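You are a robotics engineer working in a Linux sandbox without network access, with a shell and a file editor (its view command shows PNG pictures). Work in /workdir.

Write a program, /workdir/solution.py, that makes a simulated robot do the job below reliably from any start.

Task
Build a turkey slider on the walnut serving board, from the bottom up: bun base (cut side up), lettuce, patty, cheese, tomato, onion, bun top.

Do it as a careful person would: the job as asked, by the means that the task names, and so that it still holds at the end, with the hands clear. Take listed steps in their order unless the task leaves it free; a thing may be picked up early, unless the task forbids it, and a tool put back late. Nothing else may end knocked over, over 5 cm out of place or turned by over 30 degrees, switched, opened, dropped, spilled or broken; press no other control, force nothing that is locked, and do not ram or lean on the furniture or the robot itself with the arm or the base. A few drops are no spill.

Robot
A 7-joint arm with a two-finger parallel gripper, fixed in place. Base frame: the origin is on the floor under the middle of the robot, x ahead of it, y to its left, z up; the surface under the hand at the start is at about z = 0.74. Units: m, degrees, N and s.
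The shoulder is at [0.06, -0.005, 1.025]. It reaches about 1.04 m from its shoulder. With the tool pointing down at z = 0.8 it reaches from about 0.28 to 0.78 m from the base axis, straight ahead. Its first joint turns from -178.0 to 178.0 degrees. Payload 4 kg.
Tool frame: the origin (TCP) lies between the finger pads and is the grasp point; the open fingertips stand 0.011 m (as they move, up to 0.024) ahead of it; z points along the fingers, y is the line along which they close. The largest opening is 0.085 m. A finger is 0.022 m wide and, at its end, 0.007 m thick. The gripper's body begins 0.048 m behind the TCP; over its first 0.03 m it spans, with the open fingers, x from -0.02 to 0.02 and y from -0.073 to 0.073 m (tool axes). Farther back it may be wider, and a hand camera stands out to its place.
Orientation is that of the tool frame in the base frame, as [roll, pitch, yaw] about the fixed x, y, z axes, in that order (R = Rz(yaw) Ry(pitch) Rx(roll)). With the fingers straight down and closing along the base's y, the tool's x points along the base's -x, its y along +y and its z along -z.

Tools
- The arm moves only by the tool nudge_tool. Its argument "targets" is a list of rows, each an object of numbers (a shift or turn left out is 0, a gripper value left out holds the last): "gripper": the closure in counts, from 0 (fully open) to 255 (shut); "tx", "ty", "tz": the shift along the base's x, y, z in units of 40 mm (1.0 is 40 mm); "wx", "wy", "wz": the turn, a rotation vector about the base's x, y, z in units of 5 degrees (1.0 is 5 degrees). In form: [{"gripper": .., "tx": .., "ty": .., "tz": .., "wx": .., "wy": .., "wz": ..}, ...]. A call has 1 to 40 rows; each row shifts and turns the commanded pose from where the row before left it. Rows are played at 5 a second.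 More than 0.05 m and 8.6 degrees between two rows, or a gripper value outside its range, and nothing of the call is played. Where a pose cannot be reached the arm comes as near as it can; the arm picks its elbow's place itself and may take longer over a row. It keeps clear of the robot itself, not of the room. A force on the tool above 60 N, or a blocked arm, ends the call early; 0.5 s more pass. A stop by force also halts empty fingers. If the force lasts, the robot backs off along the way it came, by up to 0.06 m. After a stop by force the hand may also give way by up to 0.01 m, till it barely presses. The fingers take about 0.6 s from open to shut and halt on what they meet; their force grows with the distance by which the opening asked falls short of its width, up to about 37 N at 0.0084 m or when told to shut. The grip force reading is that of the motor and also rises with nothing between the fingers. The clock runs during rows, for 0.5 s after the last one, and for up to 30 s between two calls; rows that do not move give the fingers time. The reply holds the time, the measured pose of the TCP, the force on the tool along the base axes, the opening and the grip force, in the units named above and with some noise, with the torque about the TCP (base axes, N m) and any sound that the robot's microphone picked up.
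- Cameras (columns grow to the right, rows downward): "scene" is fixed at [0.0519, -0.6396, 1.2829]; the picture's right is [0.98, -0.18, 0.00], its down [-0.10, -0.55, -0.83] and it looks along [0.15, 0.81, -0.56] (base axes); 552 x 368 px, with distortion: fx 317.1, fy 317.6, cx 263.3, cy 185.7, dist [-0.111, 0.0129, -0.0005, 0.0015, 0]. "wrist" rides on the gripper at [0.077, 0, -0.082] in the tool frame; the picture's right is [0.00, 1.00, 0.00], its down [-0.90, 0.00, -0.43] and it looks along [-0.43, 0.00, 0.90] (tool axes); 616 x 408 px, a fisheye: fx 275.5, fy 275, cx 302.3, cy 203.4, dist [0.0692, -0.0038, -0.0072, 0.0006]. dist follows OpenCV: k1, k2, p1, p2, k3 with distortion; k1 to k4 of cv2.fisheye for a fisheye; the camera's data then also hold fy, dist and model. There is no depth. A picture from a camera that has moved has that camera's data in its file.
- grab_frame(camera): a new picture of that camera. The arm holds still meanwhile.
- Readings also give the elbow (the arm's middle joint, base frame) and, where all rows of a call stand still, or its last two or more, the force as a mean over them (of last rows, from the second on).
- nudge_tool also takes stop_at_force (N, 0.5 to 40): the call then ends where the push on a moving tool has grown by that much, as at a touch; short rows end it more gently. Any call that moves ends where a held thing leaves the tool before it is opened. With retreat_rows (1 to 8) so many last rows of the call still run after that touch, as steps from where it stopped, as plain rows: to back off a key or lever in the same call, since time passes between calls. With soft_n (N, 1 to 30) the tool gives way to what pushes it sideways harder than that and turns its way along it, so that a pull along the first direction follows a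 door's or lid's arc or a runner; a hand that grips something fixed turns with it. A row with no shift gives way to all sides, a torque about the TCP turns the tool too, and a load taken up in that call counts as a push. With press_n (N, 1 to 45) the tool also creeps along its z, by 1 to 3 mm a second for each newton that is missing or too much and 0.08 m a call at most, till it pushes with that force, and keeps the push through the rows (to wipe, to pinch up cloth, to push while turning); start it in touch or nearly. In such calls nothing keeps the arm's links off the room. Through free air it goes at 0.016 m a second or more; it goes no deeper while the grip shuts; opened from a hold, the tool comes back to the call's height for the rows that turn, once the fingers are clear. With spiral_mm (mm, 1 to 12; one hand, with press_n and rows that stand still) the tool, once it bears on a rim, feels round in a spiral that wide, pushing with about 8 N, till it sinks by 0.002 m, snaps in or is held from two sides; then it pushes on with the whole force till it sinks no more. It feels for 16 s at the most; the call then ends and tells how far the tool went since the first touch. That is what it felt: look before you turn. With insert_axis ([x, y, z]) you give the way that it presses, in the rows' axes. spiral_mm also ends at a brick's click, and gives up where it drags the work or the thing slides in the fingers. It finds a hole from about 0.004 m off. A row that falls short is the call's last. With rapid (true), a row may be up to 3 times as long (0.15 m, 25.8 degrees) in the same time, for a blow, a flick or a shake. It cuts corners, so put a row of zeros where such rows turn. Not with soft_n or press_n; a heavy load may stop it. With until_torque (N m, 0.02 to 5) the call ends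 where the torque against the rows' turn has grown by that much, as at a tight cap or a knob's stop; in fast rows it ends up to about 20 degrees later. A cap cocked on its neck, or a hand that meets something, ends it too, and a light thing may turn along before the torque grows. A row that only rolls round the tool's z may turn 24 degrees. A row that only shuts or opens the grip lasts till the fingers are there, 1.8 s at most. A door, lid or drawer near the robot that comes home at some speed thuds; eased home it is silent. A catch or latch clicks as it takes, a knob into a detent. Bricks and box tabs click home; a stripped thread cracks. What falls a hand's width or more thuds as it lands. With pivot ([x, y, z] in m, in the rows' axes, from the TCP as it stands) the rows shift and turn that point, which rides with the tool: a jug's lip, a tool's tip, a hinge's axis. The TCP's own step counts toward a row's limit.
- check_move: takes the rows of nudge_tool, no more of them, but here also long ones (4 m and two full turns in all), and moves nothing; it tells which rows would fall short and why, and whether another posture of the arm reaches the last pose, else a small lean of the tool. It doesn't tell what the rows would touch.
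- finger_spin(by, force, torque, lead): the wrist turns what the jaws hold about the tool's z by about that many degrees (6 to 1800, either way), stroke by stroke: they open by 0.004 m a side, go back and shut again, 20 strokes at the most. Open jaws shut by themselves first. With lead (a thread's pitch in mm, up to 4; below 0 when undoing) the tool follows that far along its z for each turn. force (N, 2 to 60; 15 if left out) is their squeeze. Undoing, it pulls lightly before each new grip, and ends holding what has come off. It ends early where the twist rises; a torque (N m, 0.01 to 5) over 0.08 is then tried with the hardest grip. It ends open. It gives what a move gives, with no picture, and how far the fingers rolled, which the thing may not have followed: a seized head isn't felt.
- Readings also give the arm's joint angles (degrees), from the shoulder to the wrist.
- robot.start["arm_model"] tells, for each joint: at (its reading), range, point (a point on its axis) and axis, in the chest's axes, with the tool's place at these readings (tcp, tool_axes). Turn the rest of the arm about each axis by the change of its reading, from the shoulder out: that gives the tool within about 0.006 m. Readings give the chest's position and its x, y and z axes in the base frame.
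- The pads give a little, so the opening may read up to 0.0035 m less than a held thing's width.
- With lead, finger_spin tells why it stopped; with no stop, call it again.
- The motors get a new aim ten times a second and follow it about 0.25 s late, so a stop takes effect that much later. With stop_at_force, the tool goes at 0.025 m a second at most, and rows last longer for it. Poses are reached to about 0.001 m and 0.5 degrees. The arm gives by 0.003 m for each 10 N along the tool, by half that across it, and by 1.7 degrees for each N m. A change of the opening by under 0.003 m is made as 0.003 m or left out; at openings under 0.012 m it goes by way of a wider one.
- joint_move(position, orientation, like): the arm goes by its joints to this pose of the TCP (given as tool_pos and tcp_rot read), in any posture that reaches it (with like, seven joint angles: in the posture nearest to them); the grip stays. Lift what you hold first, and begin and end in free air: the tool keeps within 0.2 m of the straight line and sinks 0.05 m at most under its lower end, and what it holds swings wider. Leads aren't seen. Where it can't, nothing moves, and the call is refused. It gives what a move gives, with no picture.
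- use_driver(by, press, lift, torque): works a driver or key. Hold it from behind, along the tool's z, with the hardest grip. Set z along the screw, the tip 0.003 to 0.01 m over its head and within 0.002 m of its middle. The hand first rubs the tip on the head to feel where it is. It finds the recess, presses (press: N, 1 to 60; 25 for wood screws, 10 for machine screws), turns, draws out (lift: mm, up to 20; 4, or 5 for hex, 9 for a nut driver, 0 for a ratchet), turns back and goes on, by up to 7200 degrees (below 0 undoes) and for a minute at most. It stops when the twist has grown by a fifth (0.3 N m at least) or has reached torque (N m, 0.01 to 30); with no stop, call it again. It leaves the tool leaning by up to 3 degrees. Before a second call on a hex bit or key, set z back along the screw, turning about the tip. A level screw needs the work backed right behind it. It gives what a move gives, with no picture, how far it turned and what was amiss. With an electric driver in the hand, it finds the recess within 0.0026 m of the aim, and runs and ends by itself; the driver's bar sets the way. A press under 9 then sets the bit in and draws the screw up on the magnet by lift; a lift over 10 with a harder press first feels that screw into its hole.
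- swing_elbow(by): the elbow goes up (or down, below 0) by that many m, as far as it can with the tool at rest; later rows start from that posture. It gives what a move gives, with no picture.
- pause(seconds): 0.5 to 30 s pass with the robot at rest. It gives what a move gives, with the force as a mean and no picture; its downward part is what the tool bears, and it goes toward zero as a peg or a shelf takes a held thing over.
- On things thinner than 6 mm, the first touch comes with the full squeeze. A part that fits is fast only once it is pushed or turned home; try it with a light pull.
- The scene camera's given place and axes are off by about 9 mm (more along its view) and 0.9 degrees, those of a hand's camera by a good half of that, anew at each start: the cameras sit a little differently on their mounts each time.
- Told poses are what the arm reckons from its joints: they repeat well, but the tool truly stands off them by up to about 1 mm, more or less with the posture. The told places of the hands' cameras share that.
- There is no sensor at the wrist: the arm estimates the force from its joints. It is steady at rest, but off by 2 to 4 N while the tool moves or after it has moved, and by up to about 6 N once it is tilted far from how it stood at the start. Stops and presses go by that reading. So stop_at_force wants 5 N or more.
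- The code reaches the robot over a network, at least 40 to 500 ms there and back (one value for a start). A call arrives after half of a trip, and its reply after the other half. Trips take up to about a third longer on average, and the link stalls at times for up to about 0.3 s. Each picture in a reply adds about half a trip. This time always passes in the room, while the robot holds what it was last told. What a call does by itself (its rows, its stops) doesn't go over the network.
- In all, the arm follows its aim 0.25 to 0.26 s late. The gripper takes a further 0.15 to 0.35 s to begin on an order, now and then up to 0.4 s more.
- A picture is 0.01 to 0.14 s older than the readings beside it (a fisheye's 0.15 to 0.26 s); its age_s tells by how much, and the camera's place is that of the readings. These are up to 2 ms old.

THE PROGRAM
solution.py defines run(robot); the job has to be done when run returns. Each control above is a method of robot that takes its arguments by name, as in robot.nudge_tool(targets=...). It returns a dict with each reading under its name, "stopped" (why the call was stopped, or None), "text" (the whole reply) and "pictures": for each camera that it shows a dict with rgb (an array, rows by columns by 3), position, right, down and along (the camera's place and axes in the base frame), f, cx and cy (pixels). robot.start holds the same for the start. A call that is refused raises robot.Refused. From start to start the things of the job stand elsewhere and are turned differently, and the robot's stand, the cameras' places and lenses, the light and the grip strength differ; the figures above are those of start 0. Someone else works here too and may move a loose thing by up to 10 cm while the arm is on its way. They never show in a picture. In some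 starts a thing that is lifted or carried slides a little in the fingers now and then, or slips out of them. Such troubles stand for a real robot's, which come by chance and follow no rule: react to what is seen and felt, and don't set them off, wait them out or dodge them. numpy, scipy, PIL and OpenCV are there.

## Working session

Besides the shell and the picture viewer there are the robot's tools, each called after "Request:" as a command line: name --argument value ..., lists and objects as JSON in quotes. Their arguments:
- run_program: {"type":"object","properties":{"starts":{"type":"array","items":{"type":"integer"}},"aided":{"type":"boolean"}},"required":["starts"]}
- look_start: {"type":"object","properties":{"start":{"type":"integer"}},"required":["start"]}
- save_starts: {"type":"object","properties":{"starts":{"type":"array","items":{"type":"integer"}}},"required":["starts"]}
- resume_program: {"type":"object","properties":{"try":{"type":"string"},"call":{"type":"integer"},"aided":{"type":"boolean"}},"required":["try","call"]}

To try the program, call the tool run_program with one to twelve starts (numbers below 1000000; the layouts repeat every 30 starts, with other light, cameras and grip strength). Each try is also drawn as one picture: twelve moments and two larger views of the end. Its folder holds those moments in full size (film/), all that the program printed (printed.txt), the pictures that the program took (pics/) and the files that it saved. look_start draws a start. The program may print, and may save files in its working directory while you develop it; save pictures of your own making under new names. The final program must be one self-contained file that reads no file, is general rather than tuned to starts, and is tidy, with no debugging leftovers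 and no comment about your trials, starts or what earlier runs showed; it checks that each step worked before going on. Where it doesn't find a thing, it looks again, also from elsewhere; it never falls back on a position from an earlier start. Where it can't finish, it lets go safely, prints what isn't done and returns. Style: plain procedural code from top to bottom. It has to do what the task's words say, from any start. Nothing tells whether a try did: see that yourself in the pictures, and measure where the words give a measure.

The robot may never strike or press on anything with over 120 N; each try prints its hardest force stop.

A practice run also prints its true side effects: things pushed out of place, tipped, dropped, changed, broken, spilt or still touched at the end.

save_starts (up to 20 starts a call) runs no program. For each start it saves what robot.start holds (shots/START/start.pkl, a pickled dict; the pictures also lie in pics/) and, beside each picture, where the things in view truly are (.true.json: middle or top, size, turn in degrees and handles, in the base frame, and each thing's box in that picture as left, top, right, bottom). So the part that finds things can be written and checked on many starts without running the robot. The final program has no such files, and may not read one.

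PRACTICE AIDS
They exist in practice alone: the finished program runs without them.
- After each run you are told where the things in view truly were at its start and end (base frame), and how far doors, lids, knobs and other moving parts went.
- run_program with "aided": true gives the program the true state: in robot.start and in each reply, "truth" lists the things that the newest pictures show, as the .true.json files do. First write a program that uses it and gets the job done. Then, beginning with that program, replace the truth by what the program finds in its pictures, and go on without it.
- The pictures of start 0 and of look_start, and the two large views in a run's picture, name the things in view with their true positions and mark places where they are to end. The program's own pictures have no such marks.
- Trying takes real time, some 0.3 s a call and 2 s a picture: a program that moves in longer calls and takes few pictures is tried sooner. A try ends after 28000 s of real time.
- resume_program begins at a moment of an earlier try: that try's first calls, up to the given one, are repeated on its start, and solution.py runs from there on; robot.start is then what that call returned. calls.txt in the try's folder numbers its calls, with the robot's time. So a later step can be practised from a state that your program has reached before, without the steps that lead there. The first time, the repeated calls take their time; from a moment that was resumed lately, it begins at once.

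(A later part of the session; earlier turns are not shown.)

View /workdir/dev/s.png

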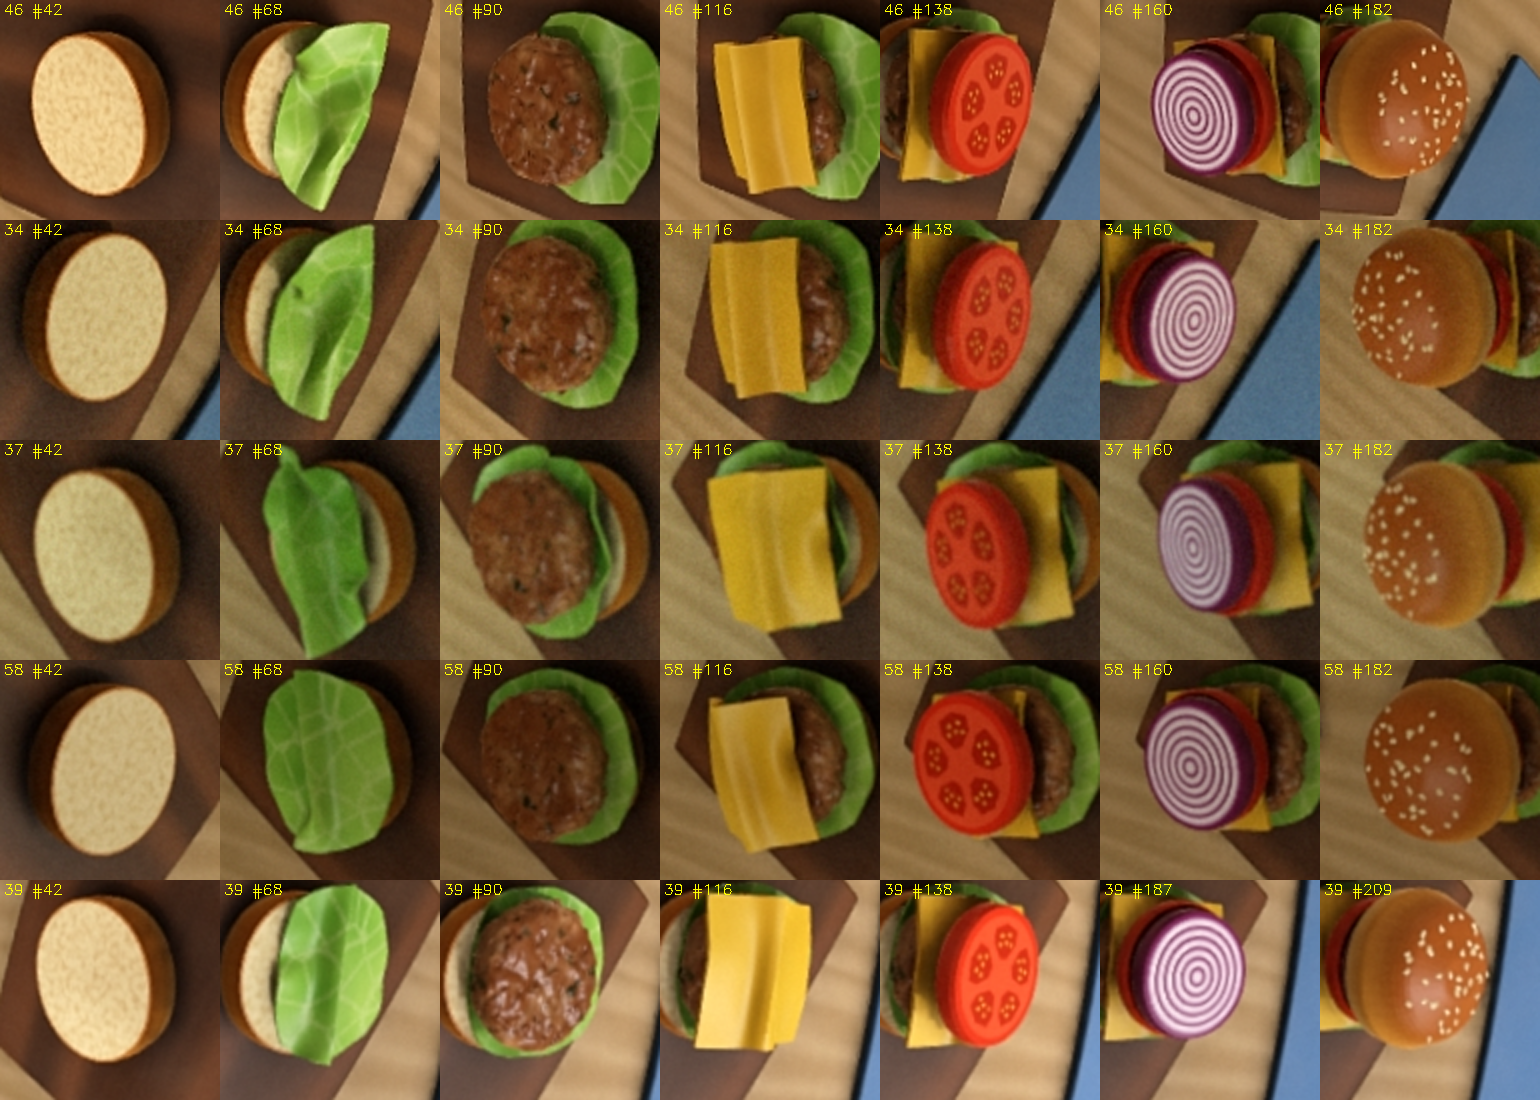

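```bash
cd /workdir && cat dev/mk.sh && wc -l dev/src/*.py && cat dev/src/a_head.py dev/src/b_vision.py
```

```text
#!/bin/bash
cd /workdir
cat dev/src/[a-f]_*.py > dev/clean.py
if [ "$1" = final ]; then cp dev/clean.py solution.py; else cat dev/clean.py $1 dev/wrap.py > solution.py; fi
python3 -c "import ast;ast.parse(open('solution.py').read())" && wc -l dev/clean.py
  120 dev/src/a_head.py
  161 dev/src/b_vision.py
  247 dev/src/c_find.py
  185 dev/src/d_plan.py
   97 dev/src/e_move.py
  341 dev/src/f_task.py
 1151 total
"""Build a turkey slider on the walnut serving board, guided by the wrist camera.

A pose is a pair (position, axes): the TCP and a matrix whose columns are the tool's axes.
Lengths are in metres and angles in degrees.
"""
import itertools

import cv2
import numpy as np
from scipy.optimize import least_squares
from scipy.spatial.transform import Rotation

UP = np.array([0.0, 0.0, 1.0])
TABLE = 0.74
WORKSPACE = np.array([[0.24, -0.52], [0.98, 0.70]])

SHOULDER = np.array([0.06, -0.005, 1.025])
WRIST_TO_TCP = 0.31
WRIST_RANGE = (0.27, 0.722)
CAMERA = np.array([0.077, 0.0, -0.082])
FULL_OPENING = 0.085
HOVER = 0.075
FOLD_OPENING = 0.013
ATTEMPTS = 45

# The layers from the bottom up. "grip" is the opening that holds one without denting it.
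LAYERS = {
    "bun base": dict(radius=0.0296, height=0.017, grip=0.0522),
    "lettuce": dict(radius=0.031, height=0.0015, grip=0.0018),
    "patty": dict(radius=0.028, height=0.015, grip=0.052),
    "cheese": dict(radius=0.031, height=0.002, grip=0.0033),
    "tomato": dict(radius=0.0257, height=0.009, grip=0.0479),
    "onion": dict(radius=0.0237, height=0.008, grip=0.0438),
    "bun top": dict(radius=0.0298, height=0.028, grip=0.0526),
}
# Circles (radius, height above the middle) whose hull is the outline that a picture shows.
RIMS = {
    "bun base": [(0.0285, 0.008)],
    "patty": [(0.0226, -0.0075), (0.027, -0.004), (0.027, 0.004), (0.0226, 0.0075)],
    "tomato": [(0.0243, -0.0045), (0.0254, -0.002), (0.0254, 0.002), (0.0243, 0.0045)],
    "onion": [(0.021, -0.004), (0.023, -0.002), (0.0235, 0.002), (0.0227, 0.004)],
    "bun top": [(0.028, -0.014), (0.03, -0.009), (0.0286, -0.003), (0.026, 0.003),
                (0.0215, 0.0085), (0.011, 0.0125)],
}
SHEETS = ("lettuce", "cheese")
BOARDS = {
    "walnut board": dict(size=(0.16, 0.13), height=0.016),
    "white board": dict(size=(0.23, 0.20), height=0.009),
    "blue board": dict(size=(0.23, 0.20), height=0.009),
}
CARD_RISE, CARD_HEIGHT = 1.9, 0.27
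TABLE_COLOUR = np.array([1.0, 0.806, 0.524])
WOOD_HUE = 35.5

# What the robot knows: its last reading, the camera's corrections and where things lie.
world = {}


def unit(vector):
    return vector / np.linalg.norm(vector, axis=-1, keepdims=True)


def heading(angle):
    """The level unit vector (or vectors) at this angle from the base's x axis."""
    angle = np.radians(angle)
    return np.stack([np.cos(angle), np.sin(angle), np.zeros_like(angle)], axis=-1)


def bearing(vector):
    return float(np.degrees(np.arctan2(vector[1], vector[0])))


def angle_between(a, b):
    return np.degrees(np.arccos(np.clip(a @ b, -1, 1)))


def skew(angle, period):
    """How far an angle lies from the nearest multiple of a period."""
    return abs((angle + period / 2) % period - period / 2)


def turn(axis, angle):
    return Rotation.from_rotvec(np.asarray(axis) * angle, degrees=True).as_matrix()


def lean(normal):
    """The smallest rotation that takes the vertical to this normal."""
    axis = np.cross(UP, normal)
    return turn(axis / (np.linalg.norm(axis) + 1e-12), angle_between(normal, UP))


def tool_axes(yaw, pitch=0.0):
    """Fingers down and camera toward yaw; pitch swings the fingertips toward the camera's side."""
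    return turn(UP, yaw) @ turn([0, 1, 0], -pitch) @ np.diag([1.0, -1.0, -1.0])


def fingertip(opening):
    """How far the fingertips stand ahead of the TCP; they swing on a link as they close."""
    return np.sqrt(0.0575**2 - (opening / 2 - 0.0055) ** 2) - 0.033


def box_points(xs, ys, zs, spacing):
    """A lattice that fills the box between these limits."""
    ticks = [np.linspace(a, b, int(np.ceil(abs(b - a) / spacing)) + 1) for a, b in (xs, ys, zs)]
    return np.array(list(itertools.product(*ticks)))


def hand_parts(opening):
    """Points in the tool frame: pad and knuckle of each finger, then the body and the camera."""
    tip, parts = fingertip(opening), []
    for side in (-1, 1):
        inner = side * opening / 2
        parts.append(np.vstack([
            box_points((-0.011, 0.011), (inner, inner + side * thick), (tip - back,) * 2, 0.008)
            for back, thick in ((0, 0.007), (0.018, 0.011), (0.038, 0.018))]))
        parts.append(box_points((-0.02, 0.02), (inner - side * 0.006, inner + side * 0.032),
                                (tip - 0.042, -0.06), 0.025))
    parts.append(box_points((-0.038, 0.038), (-0.073, 0.073), (-0.07, -0.15), 0.04))
    parts.append(box_points((0.06, 0.105), (-0.03, 0.03), (-0.068, -0.125), 0.03))
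    return parts


# ---------------------------------------------------------------- pictures

def camera_pose(view, mount=None):
    """The camera's place and its right, down and along axes, with the mount's error taken out."""
    mount = world["mount"] if mount is None else mount
    return (view["position"] + mount[:3] @ view["axes"],
            Rotation.from_rotvec(mount[3:]).as_matrix() @ view["axes"])


def project(view, points, mount=None):
    position, axes = camera_pose(view, mount)
    local = (points - position) @ axes.T
    sideways = np.linalg.norm(local[..., :2], axis=-1, keepdims=True) + 1e-9
    angle = np.arctan2(sideways, local[..., 2:])
    bent = angle * np.polyval([*view["dist"][::-1], 1], np.minimum(angle, 1.3) ** 2)
    return local[..., :2] / sideways * bent * view["focal"] + view["middle"]


def sample(image, pixels):
    pixels = pixels.astype(np.float32)
    return cv2.remap(image, pixels[..., 0], pixels[..., 1], cv2.INTER_LINEAR)


def plane(low, high, z, step):
    """A grid of points on a level plane; x runs along the rows and y down the columns."""
    x, y = np.meshgrid(np.arange(low[0], high[0], step), np.arange(low[1], high[1], step))
    return np.dstack([x, y, np.full_like(x, z)])


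def free_pixels(view):
    """1 where the picture may show food or boards; 0 on the hand, the card and the lens's rim."""
    free = np.zeros(view["raw"].shape[:2], np.uint8)
    cv2.circle(free, tuple(int(c) for c in view["middle"]), int(1.08 * view["focal"][0]), 1, -1)
    free[-25:] = 0
    position, axes = view["pose"]
    for part in hand_parts(view["opening"])[:4]:
        hull = cv2.convexHull(project(view, position + part @ axes.T).astype(np.int32))
        cv2.fillConvexPoly(free, hull, 0)
        cv2.polylines(free, [hull], True, 0, 6 if world["mount"].any() else 50)
    if world["card"]:
        (left, right), back = world["card"]["foot"], world["card"]["back"]
        slope = CARD_HEIGHT * (UP + back / CARD_RISE)
        corners = [left, right, right + slope, left + slope, left]
        border = np.vstack([np.linspace(a, b, 20) for a, b in zip(corners, corners[1:])])
        cv2.fillPoly(free, [project(view, border).astype(np.int32)], 0)
    return free.astype(np.float32)


def make_view(picture, pose, opening):
    view = dict(position=np.array(picture["position"]), pose=pose, opening=opening,
                laden=bool(world["held"]),
                axes=np.array([picture["right"], picture["down"], picture["along"]]),
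                focal=np.array([picture["f"], picture["fy"]]), dist=np.array(picture["dist"]),
                middle=np.array([picture["cx"], picture["cy"]]),
                raw=cv2.GaussianBlur(picture["rgb"].astype(np.float32), (0, 0), 0.7))
    view["free"] = free_pixels(view)
    return view


def table_pixels(view):
    """The colours that a view shows over the near part of the table."""
    pixels = project(view, plane((0.26, -0.4), (0.8, 0.55), TABLE, 0.01))
    return sample(view["raw"], pixels)[sample(view["free"], pixels) > 0.99] + 1


def white_balance(views):
    """Channel gains that give the table its known colour."""
    colours = np.vstack([table_pixels(view) for view in views])
    ratios = np.log(colours / colours[:, :1])
    wood = np.median(ratios, axis=0)
    for _ in range(3):
        wood = np.median(ratios[np.abs(ratios - wood).max(axis=1) < 0.2], axis=0)
    return (TABLE_COLOUR / np.exp(wood)).astype(np.float32)


def to_hsv(rgb):
    """Hue from -90 to 270, so that reds and purples lie together; saturation; value."""
    hue, saturation, value = cv2.split(cv2.cvtColor(rgb, cv2.COLOR_RGB2HSV))
    return (hue + 90) % 360 - 90, saturation, value


def develop(view):
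    """Balance a view's colours and scale them so that the table has a value of 1."""
    hue, saturation, value = to_hsv((table_pixels(view) * world["gains"])[None])
    wood = (np.abs(hue - WOOD_HUE) < 3.5) & (saturation > 0.33)
    if wood.sum() > 20:
        world["exposure"] = float(np.median(value[wood]))
    view["rgb"] = view["raw"] * world["gains"] / world["exposure"]
    view["hsv"] = hue, saturation, value = to_hsv(view["rgb"])
    wood = (hue > 32) & (saturation > 0.28) & (saturation < 0.65) & (value > 0.5)
    view["wood hue"] = WOOD_HUE + 1
    for _ in range(3):
        weight = (wood & (hue < view["wood hue"] + 2)).astype(np.float32)
        view["wood hue"] = WOOD_HUE + (cv2.blur((hue - WOOD_HUE) * weight, (121, 121))
                                       / (cv2.blur(weight, (121, 121)) + 0.1))


def ramp(x, start, end):
    return np.clip((x - start) / (end - start), 0, 1)


def band(x, low, high, soft):
    return ramp(x, low - soft, low + soft) * ramp(x, high + soft, high - soft)


def likeness(view, name):
    """For each pixel, from 0 to 1, how well its colour suits this thing.

    Hue carries most of the weight, as shadows and glare hardly change it.
    """
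    hue, saturation, value = view["hsv"]
    brown = band(hue, 17.5, 30.5, 1.5) * ramp(saturation, 0.2, 0.3) * ramp(value, 0.15, 0.25)
    chroma = saturation * value
    if name == "bun base":
        return (band(hue - view["wood hue"], 2.5, 20, 1.5) * band(saturation, 0.26, 0.56, 0.04)
                * ramp(value, 0.65, 0.85))
    if name == "lettuce":
        return band(hue, 64, 115, 4) * ramp(saturation, 0.2, 0.35) * ramp(value, 0.2, 0.3)
    if name == "cheese":
        # Under a laden hand the cheese lies in shade and looks orange.
        yellow = band(hue, 39.5, 60, 1.5) * ramp(saturation, 0.45, 0.58) * ramp(value, 0.4, 0.6)
        orange = band(hue, 33, 60, 1.5) * ramp(saturation, 0.66, 0.74) * ramp(value, 0.25, 0.35)
        return np.maximum(yellow, orange * view["laden"])
    if name == "tomato":
        return band(hue, 0, 17.5, 2) * ramp(saturation, 0.15, 0.3) * ramp(value, 0.25, 0.4)
    if name == "onion":
        return band(hue, -70, 4, 4) * ramp(saturation, 0.04, 0.1) * ramp(value, 0.2, 0.3)
    if name == "patty":
        return brown * ramp(chroma, 0.15, 0.45)
    if name == "bun top":
        golden = band(hue, 25, 37.5, 1.5) * ramp(saturation, 0.62, 0.72)
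        return np.maximum(brown, golden) * ramp(chroma, 0.22, 0.55)
    if name == "sesame":
        yellower, brighter = (cv2.morphologyEx(image, cv2.MORPH_TOPHAT, np.ones((5, 5)))
                              for image in (hue, view["rgb"][..., 1]))
        return ramp(yellower, 1, 4) * ramp(brighter, 0.03, 0.12)
    if name == "walnut board":
        return band(hue, 12, 30.5, 1.5) * ramp(saturation, 0.2, 0.3) * ramp(value, 0.06, 0.12)
    if name == "blue board":
        return band(hue, 185, 240, 5) * ramp(saturation, 0.12, 0.22) * ramp(value, 0.25, 0.35)
    return ramp(saturation, 0.32, 0.24) * ramp(value, 0.55, 0.7) * band(hue, 20, 130, 5)


def overhead(views, name, grid):
    """The likeness to a thing on a level grid, blended from the views, and where they see it."""
    total, weights = 0, 0
    for view in views:
        pixels = project(view, grid)
        distance = np.linalg.norm(grid - view["position"], axis=-1)
        weight = sample(view["free"], pixels) / distance**6
        total = total + weight * sample(likeness(view, name), pixels)
        weights = weights + weight
    return (total / (weights + 1e-6)).astype(np.float32), weights > 0


def disc_mean(image, inner, outer):
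    y, x = np.ogrid[-int(outer):int(outer) + 1, -int(outer):int(outer) + 1]
    kernel = ((np.hypot(x, y) >= inner) & (np.hypot(x, y) <= outer)).astype(np.float32)
    return cv2.filter2D(image, -1, kernel / kernel.sum())
```

```bash
cd /workdir && cat dev/src/c_find.py dev/src/d_plan.py
```

```text
# ---------------------------------------------------------------- finding things

def patch(views, name, centre, reach, step):
    """The convex outline of the largest patch of a thing's colour on the level through centre.

    Returns its corners and the share of it that is cut off from view, or None.
    """
    grid = plane(centre - reach, centre + reach, centre[2], step)
    match, seen = overhead(views, name, grid)
    mask = cv2.morphologyEx((match > 0.5).astype(np.uint8), cv2.MORPH_OPEN, np.ones((5, 5)))
    contours = cv2.findContours(mask, cv2.RETR_EXTERNAL, cv2.CHAIN_APPROX_NONE)[0]
    if not contours:
        return None
    contour = max(contours, key=cv2.contourArea)
    clear = cv2.erode(seen.astype(np.uint8), np.ones((5, 5)), borderValue=0)
    hull = cv2.convexHull(contour)[:, 0]
    return (grid[hull[:, 1], hull[:, 0], :2].astype(np.float32),
            1 - clear[contour[:, 0, 1], contour[:, 0, 0]].mean())


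def centroid(outline):
    moments = cv2.moments(outline * 1000)
    return np.array([moments["m10"], moments["m01"]]) / max(moments["m00"], 1e-9) / 1000


def calibrate(views, marks):
    """Find the error of the camera's mount from the middles of things seen from several sides.

    marks maps each thing to its rough middle; only the sheets' heights are taken as known.
    """
    sightings = []
    for view in views:
        for index, (name, mark) in enumerate(marks.items()):
            if angle_between(unit(view["position"] - mark), UP) > 45:
                continue
            found = patch([view], name, mark, 0.06, 0.0007)
            if found is None or found[1] > 0:
                continue
            if 0.75 < cv2.contourArea(found[0]) / (np.pi * LAYERS[name]["radius"] ** 2) < 1.45:
                middle = np.append(centroid(found[0]), mark[2])
                sightings.append((view, index, project(view, middle)))
    start = np.concatenate([np.zeros(6), *marks.values()])
    spread = np.concatenate([[0.006] * 3, [0.01] * 3,
                             *[[1, 1, 0.0005 if name in SHEETS else 0.01] for name in marks]])

    def errors(x):
        seen = [(project(view, x[6 + 3 * i:9 + 3 * i], x[:6]) - pixel) / 0.3
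                for view, i, pixel in sightings]
        return np.concatenate([(x - start) / spread, *seen])

    result = least_squares(errors, start, loss="soft_l1", f_scale=1.5, x_scale=0.01)
    world["mount"] = result.x[:6]
    return len(sightings), np.median(np.abs(result.fun[len(start):])) * 0.3


def outline(view, name, centre, normal, directions):
    """The points of a round thing's outline that lie farthest along each picture direction."""
    circle = heading(np.arange(0, 360, 5.0))
    rims = np.vstack([radius * circle + height * UP for radius, height in RIMS[name]])
    pixels = project(view, centre + rims @ lean(normal).T)
    return pixels[np.argmax(directions @ pixels.T, axis=1)]


def edges(view, name, points, directions, reach):
    """Search across an expected outline for the real one; returns its points and which are clear."""
    offsets = np.arange(-reach - 6, reach + 6.1, 0.5)
    pixels = points[:, None] + offsets[:, None] * directions[:, None]
    match = sample(likeness(view, name), pixels)
    step = cv2.filter2D(match, -1, np.float32([[1 / 10] * 10 + [0] + [-1 / 10] * 10]))
    liking = step * (np.abs(offsets) <= reach) - 0.15 * (offsets / reach) ** 2
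    rough = np.argmax(liking, axis=1)
    colours = np.log(sample(view["rgb"], pixels) + 0.05)
    if name == "bun base":
        change = np.gradient(colours[..., 0] - colours[..., 1], axis=1)
    else:
        change = np.linalg.norm(np.gradient(colours - 0.8 * colours.mean(axis=2, keepdims=True),
                                            axis=1), axis=2)
    fine = np.argmax(change * np.exp(-((offsets - offsets[rough, None]) / 4) ** 2), axis=1)
    rays = np.arange(len(points))
    free = sample(view["free"], points[:, None])[:, 0] > 0.99
    return pixels[rays, fine], free & (step[rays, rough] > 0.3), free


def fit_disc(views, name, centre, normal=UP, stiffness=1.0):
    """Fit a round thing's middle and normal to its outline in the views.

    Stiffness says how firmly the given height and normal are believed. Also returns the
    share of the outline that matches, in the view where it matches worst.
    """
    directions = heading(np.arange(0, 360, 6.0))[:, :2]
    start = np.concatenate([centre, normal[:2], [0]])
    belief = np.array([0, 0, 100 * stiffness, 3 * stiffness, 3 * stiffness, 2])

    def shape(x):
        return x[:3], unit(np.append(x[3:5], np.sqrt(max(1 - x[3:5] @ x[3:5], 0.01))))

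    def gaps(x):
        return [np.sum((outline(view, name, *shape(x), directions) - points) * directions, axis=1)
                + x[5] for view, (points, _, _) in zip(views, found)]

    def errors(x):
        return np.concatenate([(x - start) * belief,
                               *[gap[clear] for gap, (_, clear, _) in zip(gaps(x), found)]])

    x = start
    for reach in (16, 8, 4):
        found = [edges(view, name, outline(view, name, *shape(x), directions), directions, reach)
                 for view in views]
        x = least_squares(errors, x, loss="soft_l1", f_scale=0.7, max_nfev=25,
                          x_scale=[0.001, 0.001, 0.001, 0.05, 0.05, 1]).x
    quality = min(np.sum(clear & (np.abs(gap) < 2.5)) / max(free.sum(), 30)
                  for gap, (_, clear, free) in zip(gaps(x), found))
    return *shape(x), quality


def fit_sheet(views, name, centre):
    """A sheet's middle and the direction of its sides, or None.

    The height is triangulated if there are several views, else taken from centre.
    """
    outlines = [patch([view], name, centre, 0.06, 0.0007) for view in views]
    if any(found is None or found[1] > 0.1 for found in outlines):
        return None
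    if np.mean([cv2.contourArea(found[0]) for found in outlines]) < LAYERS[name]["radius"] ** 2:
        return None
    middles = [np.append(centroid(found[0]), centre[2]) for found in outlines]
    if len(views) > 1:
        rays = [unit(middle - camera_pose(view)[0]) for middle, view in zip(middles, views)]
        across = [np.eye(3) - np.outer(ray, ray) for ray in rays]
        middles = [np.linalg.solve(sum(across), sum(a @ m for a, m in zip(across, middles)))]
    return middles[0], cv2.minAreaRect(outlines[-1][0] * 1000)[2]


def spot(views, name, low, high, z, avoid=()):
    """Where between two corners a round patch of a layer's colour stands out most, and how well."""
    step = 0.002
    radius = LAYERS[name]["radius"] / step
    grid = plane(low[:2] - 0.05, high[:2] + 0.05, z, step)
    match = overhead(views, name, grid)[0]
    score = disc_mean(match, 0, 0.95 * radius) - disc_mean(match, 1.1 * radius, 1.5 * radius)
    score[np.any((grid[..., :2] < low[:2]) | (grid[..., :2] > high[:2]), axis=-1)] = -1
    for place in avoid:
        score[np.linalg.norm(grid[..., :2] - place[:2], axis=-1) < 0.035] = -1
    best = np.unravel_index(np.argmax(score), score.shape)
    return grid[best], float(score[best])


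def seeds(views, centre):
    """The share of sesame seeds around a place: what tells the bun top from the patty."""
    return overhead(views, "sesame", plane(centre - 0.013, centre + 0.013, centre[2], 0.001))[0].mean()


def beyond_edge(points, centre, yaw, size):
    """How far points lie outside a rectangle; negative inside it."""
    local = (points[..., :2] - centre[:2]) @ turn(UP, yaw)[:2, :2]
    return np.max(np.abs(local) - np.array(size) / 2, axis=-1)


def find_board(views, name, low, high):
    """Match a board's rectangle to the views; returns its middle and yaw, or None."""
    size, top = BOARDS[name]["size"], TABLE + BOARDS[name]["height"]
    grid = plane(low[:2], high[:2], top, 0.005)
    match, seen = overhead(views, name, grid)
    match = (2 * match - 1) * seen
    best = (0.0, None)
    for yaw in range(0, 180, 4):
        edge = beyond_edge(plane((-0.18, -0.18), (0.181, 0.181), 0, 0.005), np.zeros(2), yaw, size)
        inside, around = edge < 0, (edge >= 0) & (edge < 0.02)
        score = cv2.filter2D(match, -1, np.float32(inside / inside.sum() - around / around.sum()),
                             borderType=cv2.BORDER_CONSTANT)
        if score.max() > best[0]:
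            best = (score.max(), [*grid.reshape(-1, 3)[np.argmax(score), :2], yaw])
    if best[0] < 0.9:
        return None
    grid = plane(np.array(best[1][:2]) - 0.17, np.array(best[1][:2]) + 0.17, top, 0.0015)
    match, seen = overhead(views, name, grid)
    border = seen & (np.abs(beyond_edge(grid, best[1], best[1][2], size)) < 0.012)

    def errors(x):
        return ramp(beyond_edge(grid[border], x, x[2], size), 0.004, -0.002) - match[border]

    x = least_squares(errors, best[1], x_scale=[0.001, 0.001, 1]).x
    return dict(centre=np.array([x[0], x[1], top]), yaw=x[2])


def find_card(views):
    """The foot of the recipe card: the long near edge of the white patch behind the boards."""
    grid = plane((0.55, WORKSPACE[0, 1]), WORKSPACE[1], TABLE, 0.003)
    white = overhead(views, "white board", grid)[0] > 0.5
    for name, board in world["boards"].items():
        white &= beyond_edge(grid, board["centre"], board["yaw"], BOARDS[name]["size"]) > 0.015
    white = cv2.morphologyEx(white.astype(np.uint8), cv2.MORPH_OPEN, np.ones((2, 2)))
    best = (0.2, None)
    for contour in cv2.findContours(white, cv2.RETR_EXTERNAL, cv2.CHAIN_APPROX_SIMPLE)[0]:
        hull = cv2.approxPolyDP(cv2.convexHull(contour), 3, True)[:, 0]
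        corners = grid[hull[:, 1], hull[:, 0]]
        for a, b in zip(corners, np.roll(corners, 1, axis=0)):
            if abs(a[1] - b[1]) > max(best[0], abs(a[0] - b[0])):
                back = unit(np.cross(a - b, UP)) * np.sign(a[1] - b[1])
                if (corners.mean(axis=0) - a) @ back > 0.02:
                    best = (abs(a[1] - b[1]), dict(foot=(a, b), back=back))
    return best[1]


def note_board(name, board):
    """Put a board on the map; True if it has moved. The stack goes along with its board."""
    shift = board["centre"] - world["boards"].get(name, board)["centre"]
    moved = np.linalg.norm(shift) > 0.008
    world["boards"][name] = board
    if moved and name == "walnut board":
        for layer in world["stack"]:
            world["things"][layer]["centre"] += shift
    return moved


def map_boards(views):
    """Find the boards and the recipe card."""
    for name in BOARDS:
        board = find_board(views, name, *WORKSPACE)
        if board:
            note_board(name, board)
    world["card"] = world["card"] or find_card(views)
    for view in views:
        view["free"] = free_pixels(view)


def map_food(views):
    """Find roughly where each layer that is not yet on the stack lies."""
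    loose = [name for name in LAYERS if name not in world["stack"]]
    stack = [world["things"][name]["centre"] for name in world["stack"][-1:]]
    found = {}
    for name in loose:
        avoid = stack if name != loose[0] else []
        if name == "bun top" and "patty" in found:
            avoid = avoid + [found["patty"]]
        centre, score = spot(views, name, *WORKSPACE, TABLE + 0.015, avoid)
        world["things"].pop(name, None)
        if score > 0.3:
            found[name] = centre
    if "patty" in found and "bun top" in found:
        found["patty"], found["bun top"] = sorted((found["patty"], found["bun top"]),
                                                  key=lambda centre: seeds(views, centre))
    for name, centre in found.items():
        centre[2] = ground(centre, 0.01, loose) + LAYERS[name]["height"] / 2
        world["things"][name] = dict(centre=centre, normal=UP)


# ---------------------------------------------------------------- planning

def ground(points, margin, skip=()):
    """The height of the highest thing within a margin of each point, leaving out some layers."""
    height = np.full(points.shape[:-1], TABLE)
    for name, board in world["boards"].items():
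        over = beyond_edge(points, board["centre"], board["yaw"], BOARDS[name]["size"]) < margin
        height = np.maximum(height, over * board["centre"][2])
    for name, thing in world["things"].items():
        if name not in skip:
            radius = LAYERS[name]["radius"]
            offset = points[..., :2] - thing["centre"][:2]
            top = thing["centre"][2] + LAYERS[name]["height"] / 2 + radius * np.hypot(*thing["normal"][:2])
            height = np.maximum(height, (np.linalg.norm(offset, axis=-1) < radius + margin) * top)
    if world["card"]:
        (left, right), back = world["card"]["foot"], world["card"]["back"]
        depth = (points - left) @ back + margin + 0.012
        aside = np.abs((points - (left + right) / 2) @ unit(left - right))
        over = aside < np.linalg.norm(left - right) / 2 + margin + 0.015
        height = np.maximum(height, TABLE + over * np.minimum(depth * CARD_RISE, CARD_HEIGHT))
    return height


def hand_points(*openings):
    """Points on the hand at these openings and on what it holds, in the tool frame."""
    points = [part for opening in openings for part in hand_parts(opening)]
    if world["held"]:
        name, centre, normal = (world["held"][key] for key in ("name", "centre", "normal"))
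        drop = 0.015 if name in SHEETS else LAYERS[name]["height"] / 2
        rim = LAYERS[name]["radius"] * heading(np.arange(0, 360, 30.0)) @ lean(normal).T
        points.append(centre - drop * normal + rim)
    return np.vstack(points)


def clearance(poses, points, margin, skip=()):
    """The least height of these tool points over the things under them, in any of the poses."""
    placed = np.vstack([position + points @ axes.T for position, axes in poses])
    return np.min(placed[:, 2] - ground(placed, margin, skip))


def overreach(pose):
    """The vector by which a pose would put the wrist too far from the shoulder, or too near."""
    arm = pose[0] - WRIST_TO_TCP * pose[1][:, 2] - SHOULDER
    length = np.linalg.norm(arm)
    return arm * (1 - np.clip(length, *WRIST_RANGE) / length)


def reachable(pose):
    return not overreach(pose).any()


def backed_off(pose, distance):
    return pose[0] - distance * pose[1][:, 2], pose[1]


def raised(pose, height):
    return pose[0] + height * UP, pose[1]


def blend(start, end, fractions):
    """Poses within reach between two poses; the yaw never winds past 180 degrees."""
    normals = [-pose[1][:, 2] for pose in (start, end)]
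    yaws = [bearing(lean(n).T @ pose[1][:, 0]) for n, pose in zip(normals, (start, end))]
    poses = [(start[0] + f * (end[0] - start[0]),
              lean(unit(normals[0] + f * (normals[1] - normals[0])))
              @ tool_axes(yaws[0] + f * (yaws[1] - yaws[0]))) for f in fractions]
    return [(pose[0] - overreach(pose), pose[1]) for pose in poses]


def route(start, end, points):
    """The corners of the lowest and straightest clear way between two poses, or None."""
    rooms = [min(0.02, clearance([pose], points, 0.012) - 0.002) for pose in (start, end)]
    for pull, lift in itertools.product((0, 0.05, 0.1, 0.2), (None, 0, 0.02, 0.04, 0.07, 0.11)):
        corners, needed = [end], [max(rooms)]
        if lift is not None:
            top = max(start[0][2], end[0][2]) + lift
            highs = [(np.array([max(p[0] - pull, min(p[0], 0.45)), p[1], top]), axes)
                     for p, axes in (start, end)]
            corners[:0] = [(pose[0] - overreach(pose), pose[1]) for pose in highs]
            needed = [rooms[0], 0.018, rooms[1]]
        if all(clearance(blend(a, b, np.linspace(0.04, 1, 25)), points, 0.012) >= room
               for a, b, room in zip([start] + corners, corners, needed)):
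            return corners
    return None


def viewpoints(target, side):
    """Poses that show a place from the left or the right, the most slanted first."""
    outward, points = bearing(target - SHOULDER), hand_points(FULL_OPENING)
    for (roll, aside), distance, pitch in itertools.product(
            ((22, 22), (10, 25), (0, 15), (0, 5)), (0.21, 0.26), (0, 10, 20, 30, -10, 40, -20)):
        axes = turn(heading(outward), -side * roll) @ tool_axes(outward, pitch)
        ray = axes @ unit(np.array([-0.17, side * np.tan(np.radians(aside)), 1]))
        pose = (target - distance * ray - axes @ CAMERA, axes)
        if reachable(pose) and clearance([pose], points, 0.02) > 0.025:
            yield pose


def stack_top():
    """The point on which the next layer is to lie: on the last one and over the bun base."""
    if not world["stack"]:
        return world["boards"]["walnut board"]["centre"]
    name = world["stack"][-1]
    return np.append(world["things"]["bun base"]["centre"][:2],
                     world["things"][name]["centre"][2] + LAYERS[name]["height"] / 2)


def hand_pose(name, bottom, normal, yaw, pitch):
    """The pose in which the fingers hold a layer whose underside has this middle and normal."""
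    axes = lean(normal) @ tool_axes(yaw, pitch)
    slant = np.sin(np.radians(pitch))
    tips = bottom + (0.0015 + 0.011 * abs(slant)) * normal
    if name not in SHEETS:
        tips = tips + np.clip(0.016 * slant, -0.004, 0.004) * lean(normal) @ heading(yaw)
    return tips - fingertip(LAYERS[name]["grip"]) * axes[:, 2], axes


def openings(name):
    """The openings with which a layer is approached, held and let go."""
    if name in SHEETS:
        return 0.029, LAYERS[name]["grip"], FOLD_OPENING
    width = 2 * LAYERS[name]["radius"]
    return width + 0.016, LAYERS[name]["grip"], width + 0.01


def placing_yaw(name, bottom, pitch):
    """The yaw nearest to straight outward in which a layer can be set down here, or None."""
    points = np.vstack([part for opening in openings(name)[1:] for part in hand_parts(opening)])
    for offset in sorted(range(-100, 101, 10), key=abs):
        yaw = bearing(bottom - SHOULDER) + offset
        poses = [raised(hand_pose(name, bottom, UP, yaw, pitch), h) for h in (0, 0.04, 0.08)]
        if all(map(reachable, poses)) and clearance(poses, points, 0.004, [name, *world["stack"]]) > 0:
            return yaw
    return None


def plan_grasp(name, shunned):
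    """The yaw and pitch that grip a layer most squarely, with room for the hand, or None."""
    thing = world["things"][name]
    bottom = thing["centre"] - thing["normal"] * LAYERS[name]["height"] / 2
    points, outward = hand_points(*openings(name)[:2]), bearing(bottom - SHOULDER)
    first = (thing["yaw"] - outward) % 10 if name in SHEETS else 0
    beneath = world["stack"] if np.hypot(*(bottom - stack_top())[:2]) < 0.02 else []
    best = (np.inf, None)
    for pitch in sorted(range(-30, 46, 3), key=abs):
        if abs(pitch) >= best[0] or placing_yaw(name, stack_top(), pitch) is None:
            continue
        for yaw in outward + first + np.arange(-100, 100, 10):
            pose = hand_pose(name, bottom, thing["normal"], yaw, pitch)
            poses = [pose, backed_off(pose, 0.03), backed_off(pose, HOVER), raised(pose, 0.04)]
            cost = abs(pitch) + 0.04 * abs(yaw - outward) + 50 * abs(pose[1][2, 1])
            cost += sum(8 for other in shunned if skew(yaw - other, 180) < 25)
            if name in SHEETS:
                cost += 0.4 * skew(yaw - thing["yaw"], 90)
                cost += 0.5 * skew(yaw - world["creases"].get(name, yaw), 180)
            if cost >= best[0] or not all(map(reachable, poses)):
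                continue
            gaps = [clearance(poses, points, margin, [name, *beneath]) for margin in (0.002, 0.006)]
            cost += 8 * (gaps[1] < 0) + 8000 * max(0, 0.0005 - gaps[0])
            if gaps[0] > -0.003 and cost < best[0]:
                best = (cost, (yaw, pitch))
    return best[1]


def stack_viewpoints(nearest):
    """Poses, the lowest first, that show the stack ahead of the held layer."""
    held, top = world["held"], stack_top()
    yaw = placing_yaw(held["name"], top, held["pitch"])
    points, ray = hand_points(world["reading"]["grip_width"]), unit(np.array([-0.12, 0, 1]))
    distances = [] if yaw is None else nearest + np.arange(0, 0.13, 0.01)
    for pitch, distance in itertools.product((held["pitch"], 0, 15), distances):
        axes = tool_axes(yaw, pitch)
        pose = (top - axes @ (CAMERA + distance * ray), axes)
        if reachable(pose) and clearance([pose], points, 0.06) > 0.025:
            yield pose


def free_places():
    """Bare places on the table, those near the hand and well within reach first."""
    places = plane((0.34, -0.4), (0.72, 0.55), TABLE, 0.02).reshape(-1, 3)
    return sorted(places[ground(places, 0.06) == TABLE],
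                  key=lambda p: np.linalg.norm(p - current_pose()[0])
                  + 2 * abs(np.hypot(*(p - SHOULDER)[:2]) - 0.5))
```

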